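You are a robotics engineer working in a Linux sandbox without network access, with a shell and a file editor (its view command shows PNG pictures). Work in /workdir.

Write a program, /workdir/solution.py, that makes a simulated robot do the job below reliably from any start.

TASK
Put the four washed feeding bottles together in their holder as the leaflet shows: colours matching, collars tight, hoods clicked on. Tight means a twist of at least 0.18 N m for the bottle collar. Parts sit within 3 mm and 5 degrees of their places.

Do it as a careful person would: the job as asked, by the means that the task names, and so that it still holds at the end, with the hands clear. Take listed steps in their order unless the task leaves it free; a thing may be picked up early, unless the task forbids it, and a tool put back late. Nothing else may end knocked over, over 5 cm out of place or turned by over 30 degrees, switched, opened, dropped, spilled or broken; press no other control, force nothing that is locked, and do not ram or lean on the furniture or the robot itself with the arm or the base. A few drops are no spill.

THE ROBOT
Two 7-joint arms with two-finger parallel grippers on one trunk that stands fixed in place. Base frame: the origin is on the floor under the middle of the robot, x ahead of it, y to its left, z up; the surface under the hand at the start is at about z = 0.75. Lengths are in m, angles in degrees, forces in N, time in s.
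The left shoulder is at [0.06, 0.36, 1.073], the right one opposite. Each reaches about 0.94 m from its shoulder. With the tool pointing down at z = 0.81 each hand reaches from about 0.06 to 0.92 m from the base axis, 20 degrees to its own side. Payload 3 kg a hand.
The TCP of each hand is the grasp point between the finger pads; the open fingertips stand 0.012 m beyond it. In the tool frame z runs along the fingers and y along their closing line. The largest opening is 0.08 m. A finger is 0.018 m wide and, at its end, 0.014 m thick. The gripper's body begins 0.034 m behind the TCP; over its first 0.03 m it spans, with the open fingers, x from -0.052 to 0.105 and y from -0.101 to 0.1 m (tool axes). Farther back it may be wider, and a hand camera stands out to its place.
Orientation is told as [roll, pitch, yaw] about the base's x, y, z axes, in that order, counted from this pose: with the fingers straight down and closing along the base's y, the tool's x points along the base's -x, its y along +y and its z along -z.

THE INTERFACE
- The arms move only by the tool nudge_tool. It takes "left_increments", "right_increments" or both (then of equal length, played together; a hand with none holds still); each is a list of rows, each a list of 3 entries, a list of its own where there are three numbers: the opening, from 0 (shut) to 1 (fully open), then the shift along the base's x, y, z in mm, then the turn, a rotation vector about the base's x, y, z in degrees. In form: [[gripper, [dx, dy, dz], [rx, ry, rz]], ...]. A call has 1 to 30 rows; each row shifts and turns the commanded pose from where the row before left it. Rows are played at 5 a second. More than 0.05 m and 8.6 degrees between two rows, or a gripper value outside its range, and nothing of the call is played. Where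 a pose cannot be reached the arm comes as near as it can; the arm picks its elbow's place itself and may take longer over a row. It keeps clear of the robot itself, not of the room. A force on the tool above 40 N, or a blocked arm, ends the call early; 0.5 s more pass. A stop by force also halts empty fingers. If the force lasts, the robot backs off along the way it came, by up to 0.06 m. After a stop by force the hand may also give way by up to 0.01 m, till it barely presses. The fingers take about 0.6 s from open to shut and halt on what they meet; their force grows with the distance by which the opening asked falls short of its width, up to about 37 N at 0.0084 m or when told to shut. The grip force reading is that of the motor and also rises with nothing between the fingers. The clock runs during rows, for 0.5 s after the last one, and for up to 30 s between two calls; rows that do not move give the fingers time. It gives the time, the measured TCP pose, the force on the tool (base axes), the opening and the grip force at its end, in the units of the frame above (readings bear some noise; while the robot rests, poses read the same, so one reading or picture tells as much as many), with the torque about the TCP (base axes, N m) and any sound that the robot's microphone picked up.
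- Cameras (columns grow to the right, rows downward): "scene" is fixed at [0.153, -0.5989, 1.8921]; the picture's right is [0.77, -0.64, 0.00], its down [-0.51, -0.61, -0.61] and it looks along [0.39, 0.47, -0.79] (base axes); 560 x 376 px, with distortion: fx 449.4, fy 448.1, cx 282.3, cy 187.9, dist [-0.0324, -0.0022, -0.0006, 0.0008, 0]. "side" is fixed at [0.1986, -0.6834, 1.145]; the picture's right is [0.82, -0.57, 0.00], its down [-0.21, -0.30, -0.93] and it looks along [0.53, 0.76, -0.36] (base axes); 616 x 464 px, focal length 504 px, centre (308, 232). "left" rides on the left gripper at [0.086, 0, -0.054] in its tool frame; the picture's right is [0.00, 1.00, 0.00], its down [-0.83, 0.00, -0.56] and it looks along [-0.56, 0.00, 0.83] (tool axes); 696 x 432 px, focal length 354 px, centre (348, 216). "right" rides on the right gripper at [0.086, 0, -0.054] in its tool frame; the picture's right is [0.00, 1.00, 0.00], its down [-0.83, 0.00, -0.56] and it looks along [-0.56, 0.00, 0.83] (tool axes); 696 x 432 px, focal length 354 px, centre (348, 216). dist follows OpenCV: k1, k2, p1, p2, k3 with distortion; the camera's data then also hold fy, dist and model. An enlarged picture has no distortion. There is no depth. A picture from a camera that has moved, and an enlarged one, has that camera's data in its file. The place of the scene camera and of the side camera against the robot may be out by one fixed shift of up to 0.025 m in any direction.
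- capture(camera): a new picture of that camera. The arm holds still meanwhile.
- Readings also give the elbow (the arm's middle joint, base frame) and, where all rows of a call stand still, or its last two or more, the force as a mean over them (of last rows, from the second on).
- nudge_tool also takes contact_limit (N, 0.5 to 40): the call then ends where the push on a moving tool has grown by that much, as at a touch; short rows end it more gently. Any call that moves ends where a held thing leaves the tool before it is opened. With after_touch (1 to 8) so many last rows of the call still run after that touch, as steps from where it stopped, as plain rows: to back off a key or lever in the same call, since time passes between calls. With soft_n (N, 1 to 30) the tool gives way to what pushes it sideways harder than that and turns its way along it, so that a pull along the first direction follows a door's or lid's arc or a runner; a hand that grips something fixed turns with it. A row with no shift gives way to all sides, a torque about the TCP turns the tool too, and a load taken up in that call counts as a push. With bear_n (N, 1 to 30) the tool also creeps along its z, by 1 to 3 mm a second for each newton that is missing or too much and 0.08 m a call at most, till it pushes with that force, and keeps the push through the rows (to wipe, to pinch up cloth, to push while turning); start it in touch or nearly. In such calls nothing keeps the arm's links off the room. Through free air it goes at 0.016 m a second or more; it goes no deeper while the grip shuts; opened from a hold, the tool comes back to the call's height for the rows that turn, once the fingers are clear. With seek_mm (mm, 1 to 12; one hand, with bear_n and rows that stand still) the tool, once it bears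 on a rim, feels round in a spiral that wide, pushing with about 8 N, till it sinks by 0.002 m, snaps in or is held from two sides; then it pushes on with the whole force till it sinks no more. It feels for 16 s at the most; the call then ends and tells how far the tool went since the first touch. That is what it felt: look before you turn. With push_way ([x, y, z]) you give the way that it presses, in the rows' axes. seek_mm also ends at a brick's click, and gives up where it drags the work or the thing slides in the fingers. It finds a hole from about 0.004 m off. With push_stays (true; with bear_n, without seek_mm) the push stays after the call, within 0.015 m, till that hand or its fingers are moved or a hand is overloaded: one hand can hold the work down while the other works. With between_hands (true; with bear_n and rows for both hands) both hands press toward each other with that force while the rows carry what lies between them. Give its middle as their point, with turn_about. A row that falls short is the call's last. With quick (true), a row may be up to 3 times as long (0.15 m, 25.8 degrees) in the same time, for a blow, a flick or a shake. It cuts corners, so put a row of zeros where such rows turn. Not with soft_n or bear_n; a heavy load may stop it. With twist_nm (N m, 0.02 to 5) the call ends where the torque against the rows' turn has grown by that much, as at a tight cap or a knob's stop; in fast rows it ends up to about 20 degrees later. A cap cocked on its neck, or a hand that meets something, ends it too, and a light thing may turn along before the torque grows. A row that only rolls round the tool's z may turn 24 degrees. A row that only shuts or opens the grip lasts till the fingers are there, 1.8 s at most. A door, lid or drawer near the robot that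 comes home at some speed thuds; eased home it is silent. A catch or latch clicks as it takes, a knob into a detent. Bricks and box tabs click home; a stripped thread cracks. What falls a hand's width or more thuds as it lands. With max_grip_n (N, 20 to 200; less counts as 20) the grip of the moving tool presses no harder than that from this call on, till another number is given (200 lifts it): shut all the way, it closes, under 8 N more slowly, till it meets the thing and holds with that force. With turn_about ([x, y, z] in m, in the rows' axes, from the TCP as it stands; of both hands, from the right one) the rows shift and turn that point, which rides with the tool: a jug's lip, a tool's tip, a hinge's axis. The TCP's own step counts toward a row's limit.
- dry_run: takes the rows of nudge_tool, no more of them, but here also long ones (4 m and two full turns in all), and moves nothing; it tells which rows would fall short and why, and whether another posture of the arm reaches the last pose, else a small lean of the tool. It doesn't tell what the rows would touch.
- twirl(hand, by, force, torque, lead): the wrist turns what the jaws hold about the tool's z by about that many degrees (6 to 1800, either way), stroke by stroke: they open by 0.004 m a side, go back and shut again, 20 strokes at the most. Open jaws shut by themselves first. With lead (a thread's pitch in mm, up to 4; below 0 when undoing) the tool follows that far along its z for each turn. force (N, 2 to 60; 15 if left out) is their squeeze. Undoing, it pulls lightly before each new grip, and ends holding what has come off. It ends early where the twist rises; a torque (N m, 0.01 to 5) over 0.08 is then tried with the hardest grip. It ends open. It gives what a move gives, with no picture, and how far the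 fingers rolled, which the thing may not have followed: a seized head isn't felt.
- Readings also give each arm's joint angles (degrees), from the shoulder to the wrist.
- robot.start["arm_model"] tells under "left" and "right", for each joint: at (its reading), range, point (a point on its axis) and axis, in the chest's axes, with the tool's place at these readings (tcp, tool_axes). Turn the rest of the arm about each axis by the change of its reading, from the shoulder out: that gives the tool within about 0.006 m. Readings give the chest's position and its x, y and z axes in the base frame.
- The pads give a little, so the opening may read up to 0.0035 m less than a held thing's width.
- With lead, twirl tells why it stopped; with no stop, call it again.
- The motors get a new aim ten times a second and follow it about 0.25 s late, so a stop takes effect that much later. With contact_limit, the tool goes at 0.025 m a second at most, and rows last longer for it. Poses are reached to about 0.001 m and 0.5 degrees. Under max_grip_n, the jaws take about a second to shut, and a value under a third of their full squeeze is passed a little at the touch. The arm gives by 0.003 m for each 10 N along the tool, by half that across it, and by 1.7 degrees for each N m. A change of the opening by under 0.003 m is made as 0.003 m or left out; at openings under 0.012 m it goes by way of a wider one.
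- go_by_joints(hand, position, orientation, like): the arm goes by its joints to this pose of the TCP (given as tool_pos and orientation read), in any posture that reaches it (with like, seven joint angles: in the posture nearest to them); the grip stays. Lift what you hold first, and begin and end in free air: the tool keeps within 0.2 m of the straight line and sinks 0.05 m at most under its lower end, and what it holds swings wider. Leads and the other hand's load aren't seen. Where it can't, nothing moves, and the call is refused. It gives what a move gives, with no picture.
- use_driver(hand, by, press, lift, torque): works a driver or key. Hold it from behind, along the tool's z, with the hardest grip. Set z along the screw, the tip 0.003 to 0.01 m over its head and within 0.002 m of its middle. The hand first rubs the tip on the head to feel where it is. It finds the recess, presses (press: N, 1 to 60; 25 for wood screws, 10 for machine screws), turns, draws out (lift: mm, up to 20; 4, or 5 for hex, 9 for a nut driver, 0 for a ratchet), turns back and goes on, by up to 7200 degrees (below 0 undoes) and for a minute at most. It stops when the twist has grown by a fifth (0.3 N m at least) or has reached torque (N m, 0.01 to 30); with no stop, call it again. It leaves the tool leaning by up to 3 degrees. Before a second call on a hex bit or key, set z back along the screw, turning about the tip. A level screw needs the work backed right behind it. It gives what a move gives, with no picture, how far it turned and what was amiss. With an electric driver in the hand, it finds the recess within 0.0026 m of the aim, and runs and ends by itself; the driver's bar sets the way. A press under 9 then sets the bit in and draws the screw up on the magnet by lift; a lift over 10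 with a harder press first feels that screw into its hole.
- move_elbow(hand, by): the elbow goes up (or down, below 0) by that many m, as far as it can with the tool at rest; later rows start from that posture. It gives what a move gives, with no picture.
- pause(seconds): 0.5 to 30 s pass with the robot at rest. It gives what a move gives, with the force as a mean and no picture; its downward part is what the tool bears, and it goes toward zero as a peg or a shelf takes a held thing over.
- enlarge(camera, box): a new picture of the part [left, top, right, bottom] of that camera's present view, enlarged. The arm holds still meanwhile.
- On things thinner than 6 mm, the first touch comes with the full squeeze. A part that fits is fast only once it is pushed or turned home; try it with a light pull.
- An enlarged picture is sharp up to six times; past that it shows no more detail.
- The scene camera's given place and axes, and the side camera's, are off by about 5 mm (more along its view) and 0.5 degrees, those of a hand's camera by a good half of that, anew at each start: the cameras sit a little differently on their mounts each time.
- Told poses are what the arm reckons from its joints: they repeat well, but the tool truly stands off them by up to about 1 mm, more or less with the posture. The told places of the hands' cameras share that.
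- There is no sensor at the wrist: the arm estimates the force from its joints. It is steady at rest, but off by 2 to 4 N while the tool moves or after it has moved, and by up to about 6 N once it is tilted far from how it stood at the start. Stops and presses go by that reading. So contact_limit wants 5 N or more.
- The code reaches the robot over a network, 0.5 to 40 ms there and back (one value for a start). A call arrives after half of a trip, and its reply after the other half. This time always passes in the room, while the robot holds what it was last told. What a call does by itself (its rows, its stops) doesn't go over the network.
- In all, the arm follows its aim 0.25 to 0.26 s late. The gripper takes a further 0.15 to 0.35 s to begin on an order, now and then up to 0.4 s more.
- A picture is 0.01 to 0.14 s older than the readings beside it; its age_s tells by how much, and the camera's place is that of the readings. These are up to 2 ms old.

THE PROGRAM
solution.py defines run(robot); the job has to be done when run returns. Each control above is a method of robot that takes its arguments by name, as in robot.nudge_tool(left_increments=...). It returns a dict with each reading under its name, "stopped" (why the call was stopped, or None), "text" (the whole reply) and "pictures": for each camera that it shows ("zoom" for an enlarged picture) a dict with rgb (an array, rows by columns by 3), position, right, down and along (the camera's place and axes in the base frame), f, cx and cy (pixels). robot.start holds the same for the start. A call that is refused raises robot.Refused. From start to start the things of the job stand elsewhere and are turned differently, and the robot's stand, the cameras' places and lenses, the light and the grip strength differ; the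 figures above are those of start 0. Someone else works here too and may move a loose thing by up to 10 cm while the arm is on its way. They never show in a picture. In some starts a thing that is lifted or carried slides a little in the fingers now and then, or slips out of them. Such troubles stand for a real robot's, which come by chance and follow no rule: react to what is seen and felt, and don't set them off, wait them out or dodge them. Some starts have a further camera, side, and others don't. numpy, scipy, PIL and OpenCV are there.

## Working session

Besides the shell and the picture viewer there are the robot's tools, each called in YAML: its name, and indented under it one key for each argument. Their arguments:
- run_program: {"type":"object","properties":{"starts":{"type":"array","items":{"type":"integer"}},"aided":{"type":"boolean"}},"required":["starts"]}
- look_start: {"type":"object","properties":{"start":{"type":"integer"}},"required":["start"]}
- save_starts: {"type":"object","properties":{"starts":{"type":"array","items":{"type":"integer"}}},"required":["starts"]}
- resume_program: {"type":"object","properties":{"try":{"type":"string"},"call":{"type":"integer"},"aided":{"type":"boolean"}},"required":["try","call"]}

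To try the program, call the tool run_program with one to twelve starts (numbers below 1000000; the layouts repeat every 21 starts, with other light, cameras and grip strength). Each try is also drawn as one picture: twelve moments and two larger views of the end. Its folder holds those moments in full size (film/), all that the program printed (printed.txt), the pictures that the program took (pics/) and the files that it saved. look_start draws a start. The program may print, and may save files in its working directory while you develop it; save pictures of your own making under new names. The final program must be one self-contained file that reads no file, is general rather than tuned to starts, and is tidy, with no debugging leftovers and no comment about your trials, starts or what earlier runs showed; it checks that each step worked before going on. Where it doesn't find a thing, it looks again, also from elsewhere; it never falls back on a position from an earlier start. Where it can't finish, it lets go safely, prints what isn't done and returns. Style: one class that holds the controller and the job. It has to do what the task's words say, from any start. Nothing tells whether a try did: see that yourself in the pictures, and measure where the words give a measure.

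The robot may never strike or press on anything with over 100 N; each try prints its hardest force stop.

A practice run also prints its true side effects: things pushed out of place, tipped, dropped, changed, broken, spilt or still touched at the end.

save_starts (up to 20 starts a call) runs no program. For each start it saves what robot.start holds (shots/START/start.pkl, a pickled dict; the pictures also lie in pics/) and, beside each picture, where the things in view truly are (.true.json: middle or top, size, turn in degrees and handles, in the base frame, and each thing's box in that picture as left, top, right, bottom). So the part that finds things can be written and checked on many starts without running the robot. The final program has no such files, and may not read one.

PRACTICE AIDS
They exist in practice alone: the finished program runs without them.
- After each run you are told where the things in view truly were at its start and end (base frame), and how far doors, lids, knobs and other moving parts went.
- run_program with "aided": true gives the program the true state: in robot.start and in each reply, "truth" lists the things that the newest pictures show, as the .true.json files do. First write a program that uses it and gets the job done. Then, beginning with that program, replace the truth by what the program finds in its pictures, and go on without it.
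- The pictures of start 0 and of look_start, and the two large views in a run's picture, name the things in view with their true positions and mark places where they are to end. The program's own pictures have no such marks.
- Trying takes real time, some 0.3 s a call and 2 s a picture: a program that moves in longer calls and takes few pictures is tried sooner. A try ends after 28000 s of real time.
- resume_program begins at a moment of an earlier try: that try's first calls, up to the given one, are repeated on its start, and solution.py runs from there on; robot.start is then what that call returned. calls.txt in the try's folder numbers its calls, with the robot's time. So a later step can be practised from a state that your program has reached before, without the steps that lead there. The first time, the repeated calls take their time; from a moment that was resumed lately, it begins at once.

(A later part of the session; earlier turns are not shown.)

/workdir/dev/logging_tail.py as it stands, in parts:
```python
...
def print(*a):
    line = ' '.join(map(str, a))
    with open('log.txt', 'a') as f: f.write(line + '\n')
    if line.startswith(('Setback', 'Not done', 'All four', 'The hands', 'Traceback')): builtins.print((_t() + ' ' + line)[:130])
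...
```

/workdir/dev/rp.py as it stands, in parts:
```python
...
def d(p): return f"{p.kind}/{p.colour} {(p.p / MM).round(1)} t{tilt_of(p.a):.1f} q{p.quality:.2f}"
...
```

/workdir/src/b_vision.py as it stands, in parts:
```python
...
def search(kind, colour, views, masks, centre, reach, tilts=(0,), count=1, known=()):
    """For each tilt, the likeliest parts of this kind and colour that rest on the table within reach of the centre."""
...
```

View /tmp/a.png

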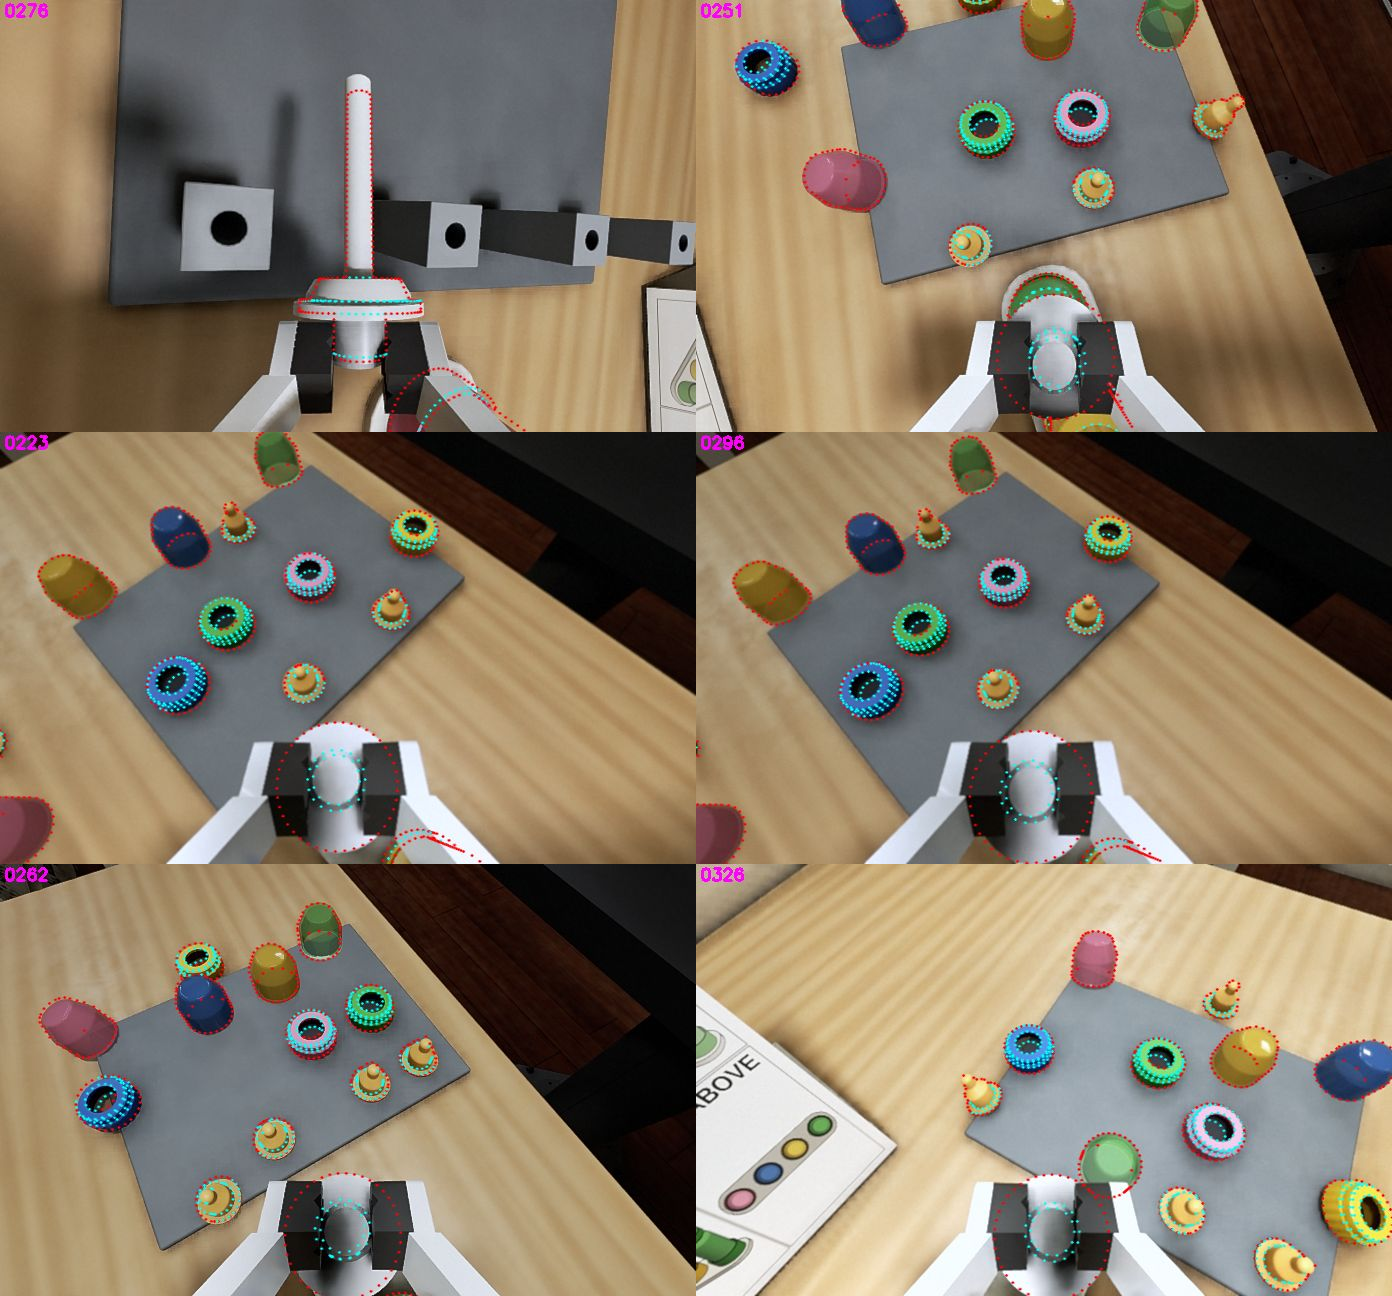

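```bash
cd /workdir && cat > dev/_t.py <<'EOF'
import glob,re,numpy as np
from collections import defaultdict
D=defaultdict(list)
for f in sorted(glob.glob('/workdir/runs/04*/log.txt')):
    for blk in open(f).read().split('STEP ')[1:]:
        kind=blk.split()[0]; L=blk.split('\n')
        for i,l in enumerate(L):
            m=re.search(r'stack \w+ .* q \[(.*?)\]',l)
            if m:
                q=[float(x) for x in m.group(1).split(',')]
                what='held' if 'held d' in L[i-1] else 'seated' if 'seated' in L[i+1] else 'other'
                D[kind,what].append(max(q))
            m=re.search(r'seated (\w+)/.* q([\d.]+)',l)
            if m: D[kind,'SEATQ'].append(float(m.group(2)))
for k in sorted(D): v=np.sort(D[k]); print(k,len(v),'<.17:',(v<.17).sum(),'<.3:',(v<.3).sum(),v[:12].round(2))
EOF
./py dev/_t.py; cat dev/tubeset.py
```

```text
('bottle', 'SEATQ') 88 <.17: 0 <.3: 0 [0.57 0.57 0.59 0.6  0.6  0.61 0.61 0.62 0.62 0.62 0.62 0.63]
('bottle', 'held') 88 <.17: 1 <.3: 10 [0.   0.21 0.23 0.24 0.25 0.25 0.28 0.28 0.29 0.29 0.31 0.32]
('bottle', 'seated') 88 <.17: 1 <.3: 11 [0.   0.18 0.22 0.24 0.25 0.25 0.26 0.26 0.28 0.28 0.28 0.33]
('collar', 'SEATQ') 28 <.17: 0 <.3: 0 [0.4  0.43 0.44 0.45 0.45 0.48 0.48 0.49 0.49 0.49 0.49 0.5 ]
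('collar', 'held') 29 <.17: 0 <.3: 0 [0.35 0.4  0.42 0.45 0.45 0.45 0.47 0.49 0.5  0.5  0.52 0.52]
('collar', 'other') 21 <.17: 0 <.3: 0 [0.32 0.38 0.39 0.41 0.43 0.45 0.45 0.46 0.47 0.47 0.49 0.49]
('collar', 'seated') 28 <.17: 0 <.3: 0 [0.41 0.43 0.44 0.44 0.46 0.49 0.5  0.5  0.52 0.52 0.53 0.54]
('hood', 'SEATQ') 28 <.17: 0 <.3: 0 [0.59 0.59 0.6  0.62 0.63 0.67 0.68 0.69 0.7  0.71 0.71 0.73]
('hood', 'held') 28 <.17: 0 <.3: 0 [0.37 0.4  0.42 0.43 0.46 0.47 0.48 0.48 0.48 0.49 0.53 0.54]
('hood', 'seated') 28 <.17: 0 <.3: 0 [0.36 0.37 0.42 0.43 0.44 0.44 0.44 0.46 0.46 0.47 0.48 0.48]
('teat', 'SEATQ') 79 <.17: 0 <.3: 2 [0.17 0.22 0.4  0.4  0.42 0.42 0.43 0.46 0.47 0.48 0.48 0.48]
('teat', 'held') 79 <.17: 0 <.3: 0 [0.33 0.34 0.35 0.37 0.39 0.4  0.41 0.42 0.42 0.42 0.43 0.44]
('teat', 'seated') 79 <.17: 0 <.3: 0 [0.3  0.31 0.39 0.4  0.43 0.43 0.44 0.44 0.45 0.45 0.46 0.46]
('tightening', 'other') 63 <.17: 0 <.3: 0 [0.35 0.42 0.44 0.45 0.45 0.45 0.46 0.47 0.47 0.47 0.48 0.48]
('tube', 'SEATQ') 87 <.17: 0 <.3: 1 [0.19 0.3  0.3  0.33 0.36 0.38 0.38 0.39 0.39 0.39 0.4  0.43]
('tube', 'held') 88 <.17: 14 <.3: 21 [0. 0. 0. 0. 0. 0. 0. 0. 0. 0. 0. 0.]
('tube', 'seated') 87 <.17: 3 <.3: 5 [0.   0.   0.15 0.17 0.29 0.3  0.34 0.34 0.36 0.4  0.4  0.4 ]
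import sys; sys.path.insert(0,'/workdir/dev')
from rp import *
import re
def arr(s): return np.array(s.split(),float)
D=[];P=[]
for f in sorted(glob.glob('/workdir/runs/03[4-9]_*/log.txt')):
    run=f.split('/')[-2]
    if run.startswith('036'): continue
    L=open(f).read().split('\n'); hold=None; tr={int(l.split()[0]):l for l in open(f'/workdir/runs/{run}/trace.txt')}
    for l in L:
        m=re.match(r'\[(\d+) t\d+\]  take (\w+) (\w+)/\w+ \[(.*?)\].*slant (\S+) w(\S+)',l)
        if m:
            hold=None; kind=m.group(3); c0=int(m.group(1)); hand=m.group(2); base0=arr(m.group(4))*MM; slant=float(m.group(5)); w=float(m.group(6))
        m=re.match(r'\[(\d+) t\d+\]    seen tube/white \[(.*?)\] t(\d+) q(\S+) moved \[(.*?)\]( +ERR \[(.*?)\] tilt (\d+))?',l)
        if m:
            S=state(run,c0); part=nearest(S,base0,'tube'); c=int(m.group(1))
            mid=middle(part)+arr(m.group(5))*MM; base=arr(m.group(2))*MM; a=unit(mid-base)
            if m.group(7): P.append(Record(run=run,c=c,slant=slant,w=w,a=a,err=arr(m.group(7)),moved=arr(m.group(5)),t=int(m.group(3)),fresh=part.quality>0))
            g=re.findall(r'\[(.*?)\]',tr[max(k for k in tr if k<=c)]); p=np.array(eval(g[0])); R=Rotation.from_euler('xyz',eval(g[1]),degrees=True).as_matrix()@DOWNWARD
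            aa,centre=unit(a@R*[1,0,1]),(mid-p)@R*[1,0,1]
            hold=Record(kind='tube',colour='white',grip=GRIPS['tube'][0 if w>.01 else 1],a=aa,p=centre-aa*.041); n=0; first=copy.copy(hold)
        m=re.match(r'\[(\d+) t\d+\]    held d\[(.*?)\] da\[(.*?)\] q(\S+) .*?( +ERR \[(.*?)\] tilt (\d+))?$',l.rstrip())
        if m and hold and kind=='tube':
            prior=copy.copy(hold); hold=copy.copy(hold); hold.p=hold.p+arr(m.group(2))*MM; da=np.radians(arr(m.group(3))); hold.a=turn(da)@hold.a
            if m.group(6):
                c=int(m.group(1))
                try: v=view(run,c)
                except ValueError: continue
                p,R=v.tool
                true=middle(hold)-arr(m.group(6))*MM@R
                D.append(Record(run=run,c=c,slant=slant,w=w,n=n,first=first,prior=prior,old=hold,true=true,tilt=int(m.group(7)),q=float(m.group(4)),rgb=v.rgb,
                    pic=dict(rgb=v.rgb,f=v.f,position=v.told,cx=v.centre[0]+.5,cy=v.centre[1]+.5,right=v.told_axes[0],down=v.told_axes[1],along=v.told_axes[2]),lens=v.lens,tool=v.tool,opening=v.opening))
            n+=1
pickle.dump((D,P),open('/tmp/tubes.pkl','wb'))
print(len(D),len(P))
for sel,name in ((lambda x:x.t>45 and x.slant>0 and x.w>.01,'lying +'),(lambda x:x.t>45 and x.slant<0 and x.w>.01,'lying -'),(lambda x:x.t>45 and x.w<.01,'stem'),(lambda x:x.t<45,'upright')):
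    X=[x for x in P if sel(x) and np.linalg.norm(x.err)<6]
    c=np.array([x.err@x.a for x in X]); s=np.array([(x.err-x.moved)@x.a for x in X if x.fresh])
    print(name,len(X),'close along',c.mean().round(1),c.std().round(1),np.sort(c).round(1)[[0,-1]],'survey along',s.mean().round(1),s.std().round(1),np.sort(s).round(1)[[0,-1]])
```

```bash
cd /workdir; wc -l src/*.py; cat src/d_job.py | sed -n 1,420p
```

```text
   122 src/a_geometry.py
   628 src/b_vision.py
     6 src/build.py
   283 src/c_planning.py
   842 src/d_job.py
    11 src/head.py
  1892 total
# Camera places of the survey, counted from the holder's middle: ahead, to the hand's side, tool yaw and pitch.
TOUR = [(-.14, .16, 0, 22), (-.14, .38, 0, 22), (.03, .28, 90, 22), (.19, .38, 180, 30), (.17, .14, 180, 30)]
STILL = [0, 0, 0], [0, 0, 0]
TIGHT = .18                                 # the least twist of a collar, in N m
TRIES = 10                                  # so many goes without progress, and the job is given up


class BottleAssembly:
    """Puts the feeding bottles together. A step that fails raises RuntimeError; the table is then surveyed anew."""

    def __init__(self, robot):
        self.robot, self.state = robot, robot.start
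        self.arms = {hand: make_arm(robot.start, hand) for hand in SIDE}
        self.lenses = {hand: Record(gain=np.ones(3), shift=np.zeros(3), twist=np.zeros(3)) for hand in SIDE}
        self.asked = {hand: robot.start[hand + '_gripper_width'] for hand in SIDE}
        self.held = dict.fromkeys(SIDE)     # a part with its place in the tool frame
        self.level = set()                  # hands in the posture for holding a bottle from the side
        self.mounted = {colour: [] for colour in COLOURS}
        self.screwed, self.tight, self.clicked = set(), set(), set()
        self.slid = np.zeros((2, 3))        # how far the hands have slid and turned the holder
        self.stacks, self.loose, self.fixtures, self.blocks, self.floor = {}, [], [], [], None
        self.holes, self.failed, self.heard, self.tours = [], [], '', 0

    # ---- moving

    def call(self, control, **arguments):
        self.state = getattr(self.robot, control)(**arguments)
        self.heard += str(self.state.get('heard') or '')
        return self.state['stopped']

    def pose(self, hand):
        R = Rotation.from_euler('xyz', self.state[hand + '_orientation'], degrees=True).as_matrix() @ DOWNWARD
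        return np.array(self.state[hand + '_tool_pos']), R

    def rows(self, hand, steps):
        opening = float(np.clip(self.asked[hand] / .08, 0, 1))
        return {hand + '_increments': [[opening, [*map(float, shift)], [*map(float, twist)]] for shift, twist in steps]}

    def play(self, hand, steps, **options):
        """Play steps of a shift (mm) and a turn (degrees); gives the reason if they were stopped."""
        for first in range(0, len(steps), 30):
            stopped = self.call('nudge_tool', **self.rows(hand, steps[first:first + 30]), **options)
            if stopped:
                return stopped

    def steps(self, hand, poses, length, angle=8):
        """Steps of at most this length and angle that lead the hand from pose to pose, with a halt at each."""
        steps = []
        for start, end in zip([self.pose(hand), *poses], poses):
            p, R = glide(self.arms[hand], start, end, 100)
            count = 99 * max(np.linalg.norm(p[1:] - p[:-1], axis=1).max() / length, angle_between(R[1:], R[:-1]).max() / angle)
            p, R = glide(self.arms[hand], start, end, int(count) + 2)
            steps += [*zip(np.diff(p, axis=0) / MM, np.degrees(rotvec(R[1:] @ R[:-1].swapaxes(1, 2)))), STILL]
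        return steps

    def reaches(self, hand, poses):
        return 'every row is in reach' in self.robot.dry_run(**self.rows(hand, self.steps(hand, poses, .2, 30)))['text']

    def move(self, hand, *poses, length=.04, **options):
        """Go straight from pose to pose; tells whether the last was reached without touching anything."""
        for _ in range(3):
            stopped = self.play(hand, self.steps(hand, poses, length), **options)
            if not (stopped and 'left the tool' in stopped and self.held[hand]):
                break
            self.check_held(hand, self.look(hand))
            poses = poses[-1:] if len(poses) == 1 else self.route(hand, *poses[-1])
        if stopped and not options:
            raise RuntimeError(f'the {hand} hand was {stopped}')
        return not stopped

    def settle(self, hand, p, R):
        """Take out what is left between a pose and the hand, unless the arm can't get there."""
        self.move(hand, (p, R))
        now = self.pose(hand)
        if np.linalg.norm(now[0] - p) > 3 * MM or angle_between(now[1], R) > 2:
            self.failed.append((hand, p, R))
            raise RuntimeError(f'the {hand} hand does not reach {p.round(3)}')

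    def route(self, hand, p, R):
        """Poses that lead up, across and down to a pose, as low as things allow."""
        start, hold = self.pose(hand), self.held[hand]
        balls = np.vstack([hand_balls(hold.grip.width if hold else self.asked[hand], hold), wrist_balls()])
        for height in [*np.arange(min(start[0][2], p[2]), 1.14, .02), 1.05]:
            corners = [(at_height(place[:2], max(place[2], height)), axes) for place, axes in (start, (p, R))]
            centres = placed(balls, *glide(self.arms[hand], *corners, 40))
            if clearance(centres, balls[:, 3], self.things()).min() > .02 and centres[..., 2].min() > MAT + .03:
                break
        return corners + [(p, R)]

    def travel(self, hand, p, R):
        self.move(hand, *self.route(hand, p, R))
        self.settle(hand, p, R)

    def rise(self, hand, by):
        p, R = self.pose(hand)
        self.move(hand, (p + by * UP, R), length=.02)

    def grip(self, hand, opening):
        """Ask for an opening and wait for it; gives the width that the fingers have then."""
        self.asked[hand] = opening
        for _ in range(4):
            if not self.play(hand, [STILL] * 3) and self.state[hand + '_gripper_width'] > opening - 1.5 * MM:
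                break
        return self.state[hand + '_gripper_width']

    def change_posture(self, hand, p, R, seed=None):
        """Go by the joints to a pose; tells whether the arm found a way there."""
        joints = np.degrees(inverse(self.arms[hand], p[None], R[None], seed)[0][0])
        orientation = Rotation.from_matrix(R @ DOWNWARD).as_euler('xyz', degrees=True)
        with suppress(self.robot.Refused):
            if self.call('go_by_joints', hand=hand, position=p.tolist(), orientation=orientation.tolist(), like=joints.tolist()):
                raise RuntimeError(f'the {hand} arm was {self.state["stopped"]}')
            return True

    def line_up(self, hand, p, R):
        """Go high over a pose, in a posture from which the arm comes down to it; tells whether that worked."""
        arm, tops = self.arms[hand], at_height(np.tile(p[:2], (4, 1)), np.linspace(1.08, p[2] + .12, 4)[:, None])
        route = self.route(hand, at_height(p[:2], p[2] + .2), R)
        if self.reaches(hand, route):
            self.move(hand, *route)
            posture = np.radians(self.state[hand + '_joint angles']) + np.eye(7)[0] * arm.side * bearing(arm, p)
            now, best = (strain(arm, p[None], R[None], self.things(), seed)[0] for seed in (posture, None))
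            if now <= best + 1 and self.reaches(hand, [(p, R)]):
                return True
        else:
            place, axes = self.pose(hand)
            routes = [self.route(hand, at_height((place + share * (p - place))[:2], max(place[2], 1.08)), axes) for share in (.6, 0)]
            self.move(hand, *routes[0 if self.reaches(hand, routes[0]) else 1])
        top = tops[inverse(arm, tops, np.tile(R, (4, 1, 1)))[1].argmax()]
        if not self.change_posture(hand, top, R):
            self.park(hand)
            if not self.change_posture(hand, top, R):
                return False
        return self.reaches(hand, [(p, R)])

    def twisted(self, hand, angle=35):
        """Whether the upper arm has rolled so far that the elbow may swing out."""
        return abs(self.state[hand + '_joint angles'][2]) > angle

    def park(self, hand):
        """Take the hand out of the way, with the arm in its plain posture."""
        p, R, now = PARK * [1, SIDE[hand], 1], tool_axes(0), self.pose(hand)
        high = at_height(now[0][:2], max(now[0][2], 1.07))
        self.asked[hand] = .08 if not self.held[hand] else self.asked[hand]
        if hand in self.level or self.twisted(hand):
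            self.move(hand, (high, now[1]), (high - .06 * now[1][:, 2] * [1, 1, 0] * (hand in self.level), now[1]))
            self.change_posture(hand, p, R)
            self.level.discard(hand)
        if np.linalg.norm(self.pose(hand)[0] - p) > .01:
            self.move(hand, (high, now[1]), (p, R))
        if self.twisted(hand, 8):
            self.change_posture(hand, p, R)

    def give_turn(self, hand):
        """Leave the table to this hand."""
        self.park(OTHER[hand])
        if hand in self.level or self.twisted(hand):
            self.park(hand)

    # ---- seeing

    def look(self, hand):
        self.play(hand, [STILL])
        picture = self.robot.capture(camera=hand)['pictures'][hand]
        return make_view(picture, self.lenses[hand], self.pose(hand), self.state[hand + '_gripper_width'])

    def view_from(self, hand, eye, yaw, pitch):
        """Take a picture with the camera at this place, or as near to it as the arm reaches."""
        arm, R = self.arms[hand], tool_axes(yaw, pitch)
        places = eye - R @ CAMERA - np.outer(np.arange(0, .3, .02), heading(bearing(arm, eye)))
        reached = inverse(arm, places, np.tile(R, (len(places), 1, 1)))[1]
        self.move(hand, (places[reached.argmax()], R))
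        return self.look(hand)

    def rings(self):
        return [stack[0] for stack in self.stacks.values()]

    def centre(self):
        return np.mean([ring.p for ring in self.rings()], 0)

    def things(self):
        return self.loose + self.fixtures + sum(self.stacks.values(), []) + ([holder_base(self.rings())] if self.stacks else [])

    def locate_holder(self, views):
        """Find the rings, or the bottles that stand in them; tells whether that worked."""
        masks, area = [view.clear for view in views], (self.centre(), .25) if self.stacks else ((.65, .03), (.3, .4))
        row = row_of_rings([search('bottle' if self.mounted[colour] else 'ring', colour, views, masks, *area) for colour in COLOURS])
        if row is not None:
            self.stacks = {colour: stack_up(make_part('ring', colour, foot), self.mounted[colour])
                           for colour, foot in zip(COLOURS, row)}
        return row is not None

    def find_holder(self):
        views = []
        self.park('right')
        self.park('left')
        for x, y in (.5, .05), (.6, -.05), (.6, .2), (.42, 0):
            views.append(self.view_from('left', np.array([x, y, 1.2]), 0, 12))
            self.calibrate(views)
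            if self.locate_holder(views):
                return
        raise RuntimeError('the holder is not to be seen')

    def calibrate(self, views):
        """Set the colour balance and the rough place of the camera that took these views."""
        views[0].lens.gain, views[0].lens.shift = balance(views), pad_shift(views)
        for view in views:
            develop(view)

    def tour(self):
        """Pictures of the table from both hands, each time from somewhat different places."""
        views, random = [], np.random.default_rng(self.tours)
        for hand in sorted(SIDE, key=lambda hand: -self.pose(hand)[0][0]):
            self.give_turn(hand)
            self.rise(hand, max(1.05 - self.pose(hand)[0][2], 0))
            for ahead, aside, yaw, pitch in TOUR:
                eye = at_height(self.centre()[:2] + [ahead, aside * SIDE[hand]], 1.12)
                eye += random.uniform([-.05, -.06, 0], [.02, .07, .08]) * (self.tours > 0)
                views.append(self.view_from(hand, eye, -SIDE[hand] * yaw, pitch))
            if not self.tours:
                self.calibrate(views[-len(TOUR):])
        self.tours += 1
        return views

    def wanted(self):
        """Kind and colour of each part that is neither mounted nor known to lie on the table."""
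        wanted = [(kind, TINTS.get(kind, colour)) for kind in ('bottle', 'collar', 'hood', 'teat', 'tube')
                  for colour in COLOURS if kind not in self.mounted[colour]]
        for part in self.loose:
            wanted.remove((part.kind, part.colour))
        return wanted

    def locate_parts(self, views, kinds, thorough):
        """Search the table and the tops of the bottles for wanted parts. Of rival sightings the clearest counts."""
        known, wanted, found = self.things(), self.wanted(), []
        masks = [unexplained(view, known) for view in views]
        for kind, colour in sorted({pair for pair in wanted if pair[0] in kinds}):
            tilts = TILTS[kind] if thorough or kind == 'tube' else [0]
            found += search(kind, colour, views, masks, self.centre() + [.02, 0, 0], (.32, .57), tilts,
                            wanted.count((kind, colour)) + 1, known)
            perches = [self.seat(kind, place).p for place in self.places_for(kind, colour) if self.tours > 1]
            perches += [at_height(block.p[:2], BLOCK_TOP - .06) for block in self.blocks if kind == 'tube']
            found += search_perched(kind, colour, views, [view.clear for view in views], perches)
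        found = [part for part in found if part.score > .45]
        for part in found:
            fit([[part]], views, known, 4 * MM, (9, 9, 9, 20, 20, 20))
        for part in sorted(found, key=lambda part: -part.quality * part.score * (1 if part.a[2] > .9 else .7)):
            if (part.kind, part.colour) in self.wanted() and not any(overlap(part, other) for other in self.loose):
                if part.quality < .5:
                    refine(part, views, self.things(), 4 * MM, (9, 9, 9, 20, 20, 20))
                if part.quality > (.27 if thorough or part.score > .8 else .38):
                    self.loose.append(part)

    def locate_fixtures(self, views):
        """The leaflet, the drying blocks, and bounds for the hands on both sides of the table."""
        centre = self.centre()
        walls = [make_box(centre + [0, side * .72, .5], np.eye(3), (1, .1, .5)) for side in (1, -1)]
        self.fixtures = [find_leaflet(views, centre), *walls]
        self.holes += find_holes(views, [unexplained(view, self.things()) for view in views], centre, (.3, .5))
        standing = [part.p[:2] for part in self.loose if part.kind == 'tube' and part.a[2] > .95]
        self.blocks = row_of_blocks(self.holes + standing)
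        self.fixtures += self.blocks

    def is_gone(self, colour, views):
        """Whether the last part that was mounted in this place neither shows nor is covered by the next."""
        cover = self.seat(STEPS[len(self.mounted[colour])], colour)
        found, = search_perched(cover.kind, cover.colour, views, [view.clear for view in views], [cover.p])
        return found.score < .62 and not shows(self.stacks[colour][-1], views, self.things())

    def survey(self):
        """Look over the whole table and work out where everything is."""
        def holder_shows():
            parts = sum(self.stacks.values(), [])
            fit([parts], views, self.things(), 8 * MM, (9, 9, .02, .02, .02, 4), lenses=lenses)
            return max(part.quality for part in parts) > .3

        if not self.stacks:
            self.find_holder()
        views, lenses = self.tour(), list(self.lenses.values())
        if not (holder_shows() or self.locate_holder(views) and holder_shows()):
            self.stacks = {}
            raise RuntimeError('the holder is not where it was')
        for colour, stack in self.stacks.items():
            if self.mounted[colour] and colour not in self.screwed and self.is_gone(colour, views):
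                del stack[-1], self.mounted[colour][-1]
        self.loose = [part for part in self.loose if shows(part, views, self.things())]
        fit([[part] for part in self.loose], views, self.things(), 0, (3, 3, 1, 2, 2, 2), lenses=lenses)
        self.loose = [part for part in self.loose if part.quality > .35]
        for kinds, thorough in (['bottle'], False), (STEPS, False), (STEPS, True):
            self.locate_fixtures(views)
            self.locate_parts(views, kinds, thorough)
            fit([[part] for part in self.loose + self.rings()], views, self.things(), 0, (3, 3, 1, 2, 2, 2), lenses=lenses)
        self.locate_fixtures(views)
        self.floor = map_floor(views, [unexplained(view, self.things()) for view in views], self.centre())
        self.square_rings()
        for part in self.loose:
            for colour in self.places_for(part.kind, part.colour):
                if self.sits_right(part, colour) and (part.kind != 'hood' or colour in self.clicked):
                    self.count_in(part, colour)

    def square_rings(self):
        """Set the rings upright on the plate again, in one evenly spaced row."""
        centre, way = self.centre(), unit((self.rings()[-1].p - self.rings()[0].p) * [1, 1, 0])
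        for k, ring in enumerate(self.rings()):
            ring.p, ring.a = at_height((centre + (k - 1.5) * RING_PITCH * way)[:2], PLATE), UP

    def follow_stack(self, colour, view, around=()):
        """Fit the holder as a whole, then one bottle in its ring with all that is mounted on it; gives its foot.
        The holder counts as moved only if that place shows."""
        trials = [deepcopy(self.stacks), deepcopy(self.stacks)]
        for stacks, reach, doubt in zip(trials, (0, 3 * MM), (1, 9)):
            fit([sum(stacks.values(), [])], [view], [*self.loose, *self.fixtures, *around], reach,
                (doubt, doubt, .02, .02, .02, doubt / 2))
        stayed, moved = ([part.quality for part in sum(stacks.values(), [])] for stacks in trials)
        if max(stayed + moved) < .17:
            raise RuntimeError('the holder is not where it was')
        self.stacks = trials[int(sum(moved) > 1.1 * sum(stayed) + .2 and max(part.quality for part in trials[1][colour]) > .17)]
        ring, *parts = self.stacks[colour]
        if parts:
            fit([parts], [view], self.things() + list(around), 0, (2, 2, .02, .02, .02, .02))
        return (parts or [ring])[0].p

    def check_held(self, hand, view):
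        """Measure how the part sits in the hand; gives it in the base frame."""
        (p, R), hold = view.tool, self.held[hand]
        part = fit_held(hold, view)
        unfelt = self.state[hand + '_grasp_force'] < 2 and part.quality < .45
        if unfelt or not fits(hold.grip, view.opening):
            self.held[hand] = None
            raise RuntimeError(f'the {hold.kind} is not in the {hand} hand')
        if part.quality > .25:
            hold.p, hold.a = (part.p - p) @ R, part.a @ R
        return make_part(hold.kind, hold.colour, p + R @ hold.p, R @ hold.a)

    # ---- planning

    def options(self, hand, holds, goal, things, R=DOWNWARD):
        """Tool poses among these things at which the holds meet the goal, and their costs."""
        own = [goal] + [part for stack in self.stacks.values() for part in stack
                        if np.linalg.norm((stack[0].p - goal.p)[:2]) < .02]
        p, R, cost = approaches(self.arms[hand], holds, goal, without(things, own), own, self.floor, R)
        for failed_hand, place, axes in self.failed:
            near = np.linalg.norm((p - place)[..., :2], axis=2) < .02
            cost += 4 * (failed_hand == hand) * near * (np.sum(R * axes, (2, 3)) > 1 + 2 * np.cos(np.radians(40)))
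        return p, R, cost

    def hold_costs(self, goal, things=None):
        """For each hand and each way to hold the part: what it costs to be at the goal."""
        return np.array([self.options(hand, HOLDS[goal.kind], goal, things or self.things())[2].min(1) for hand in SIDE])

    def seat(self, kind, colour):
        """The part as it is to be let go on a bottle or in its ring."""
        foot = self.stacks[colour][kind != 'bottle'].p
        return make_part(kind, TINTS.get(kind, colour), at_height(foot[:2], PLATE + SEATS[kind] + THREAD * (kind == 'collar')))

    def places_for(self, kind, colour):
        """The colours of the places that are ready for such a part."""
        return [place for place in COLOURS if len(self.mounted[place]) == STEPS.index(kind) and TINTS.get(kind, place) == colour]

    def sits_right(self, part, colour):
        return np.linalg.norm(part.p - self.seat(part.kind, colour).p) < 4 * MM and tilt_of(part.a) < 6

    def count_in(self, part, colour):
        """Note that a loose part has become mounted."""
        self.loose = without(self.loose, [part])
        self.stacks[colour].append(self.seat(part.kind, colour))
        self.mounted[colour].append(part.kind)

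    def resting_place(self, part, first, last=0., avoid=()):
        """A place on the table that the part can be moved to and on from: the cost of both moves, the part as it
        rests there, and the hold costs of the first move. first and last are those where it is and has to go."""
        things = without(self.things(), [part]) + list(avoid)
        shape, best = SHAPES[part.kind], (np.inf, None, None)
        for spot in free_spots(self.floor, things, np.array([.5, self.centre()[1], TABLE]), np.hypot(shape.radius, shape.height / 2)):
            toward = bearing(self.arms['left' if spot[1] > self.centre()[1] - .05 else 'right'], spot) + np.pi
            rests = [(LYING[part.kind], toward + angle) for angle in (0, .9, -.9)]
            for tilt, angle in rests if part.kind == 'tube' else [(0, 0)] + rests * int(part.a[2] < .5):
                rest = resting(part, spot, tilt, angle)
                there = self.hold_costs(rest)
                total = np.min(first + there) + np.min(there + last) + 2 * (tilt > 0)
                if total < best[0]:
                    best = total, rest, first + there
            if best[0] < np.min(first) + 10:
                break
        return best

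    # ---- handling

    def hover(self, hand, hold, goal, lift, look):
        """Bring the hand over the best pose for the goal, look, and follow until it is there; gives that pose.
        look takes a view and gives the goal as it is then known."""
        for attempt in range(4):
            now = self.pose(hand)
            p, R, cost = (column[0] for column in self.options(hand, [hold], goal, self.things(), now[1] if attempt else DOWNWARD))
            turned, shifted = angle_between(R, now[1]), np.linalg.norm(p + lift * UP - now[0], axis=1)
            if attempt and turned[0] < 4 and shifted[0] < 3 * MM:
                return p[0], R[0]
            cost += turned / 200 + .7 * attempt * (np.arange(len(R)) > 0)
            for best in np.argsort(cost)[:np.sum(cost < np.inf)]:
                if attempt and turned[best] < 6 and shifted[best] < .012:
                    return p[best], R[best]
                plain = tilt_of(-R[best][:, 2]) < 20 or attempt and turned[best] < 10
                if (plain and self.reaches(hand, self.route(hand, p[best] + lift * UP, R[best]) + [(p[best], R[best])])
                        or self.line_up(hand, p[best], R[best])):
                    break
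                self.failed.append((hand, p[best], R[best]))
            else:
                self.failed.append((hand, *now))
                raise RuntimeError(f'the {hand} hand has no room at the {goal.colour} {goal.kind}')
            self.travel(hand, p[best] + lift * UP, R[best])
            goal = look(self.look(hand))
        raise RuntimeError(f'the {goal.colour} {goal.kind} does not keep its place')

    def descend(self, hand, p, R, length=3 * MM):
        """Go down gently to a pose; gives how far above it the hand touched something.
        The force reading may jump by itself, so a touch counts once it comes again at the same height."""
        above = np.inf
        for _ in range(3):
            reached = self.move(hand, (p, R), length=length, contact_limit=7)
            before, above = above, self.pose(hand)[0][2] - p[2]
```

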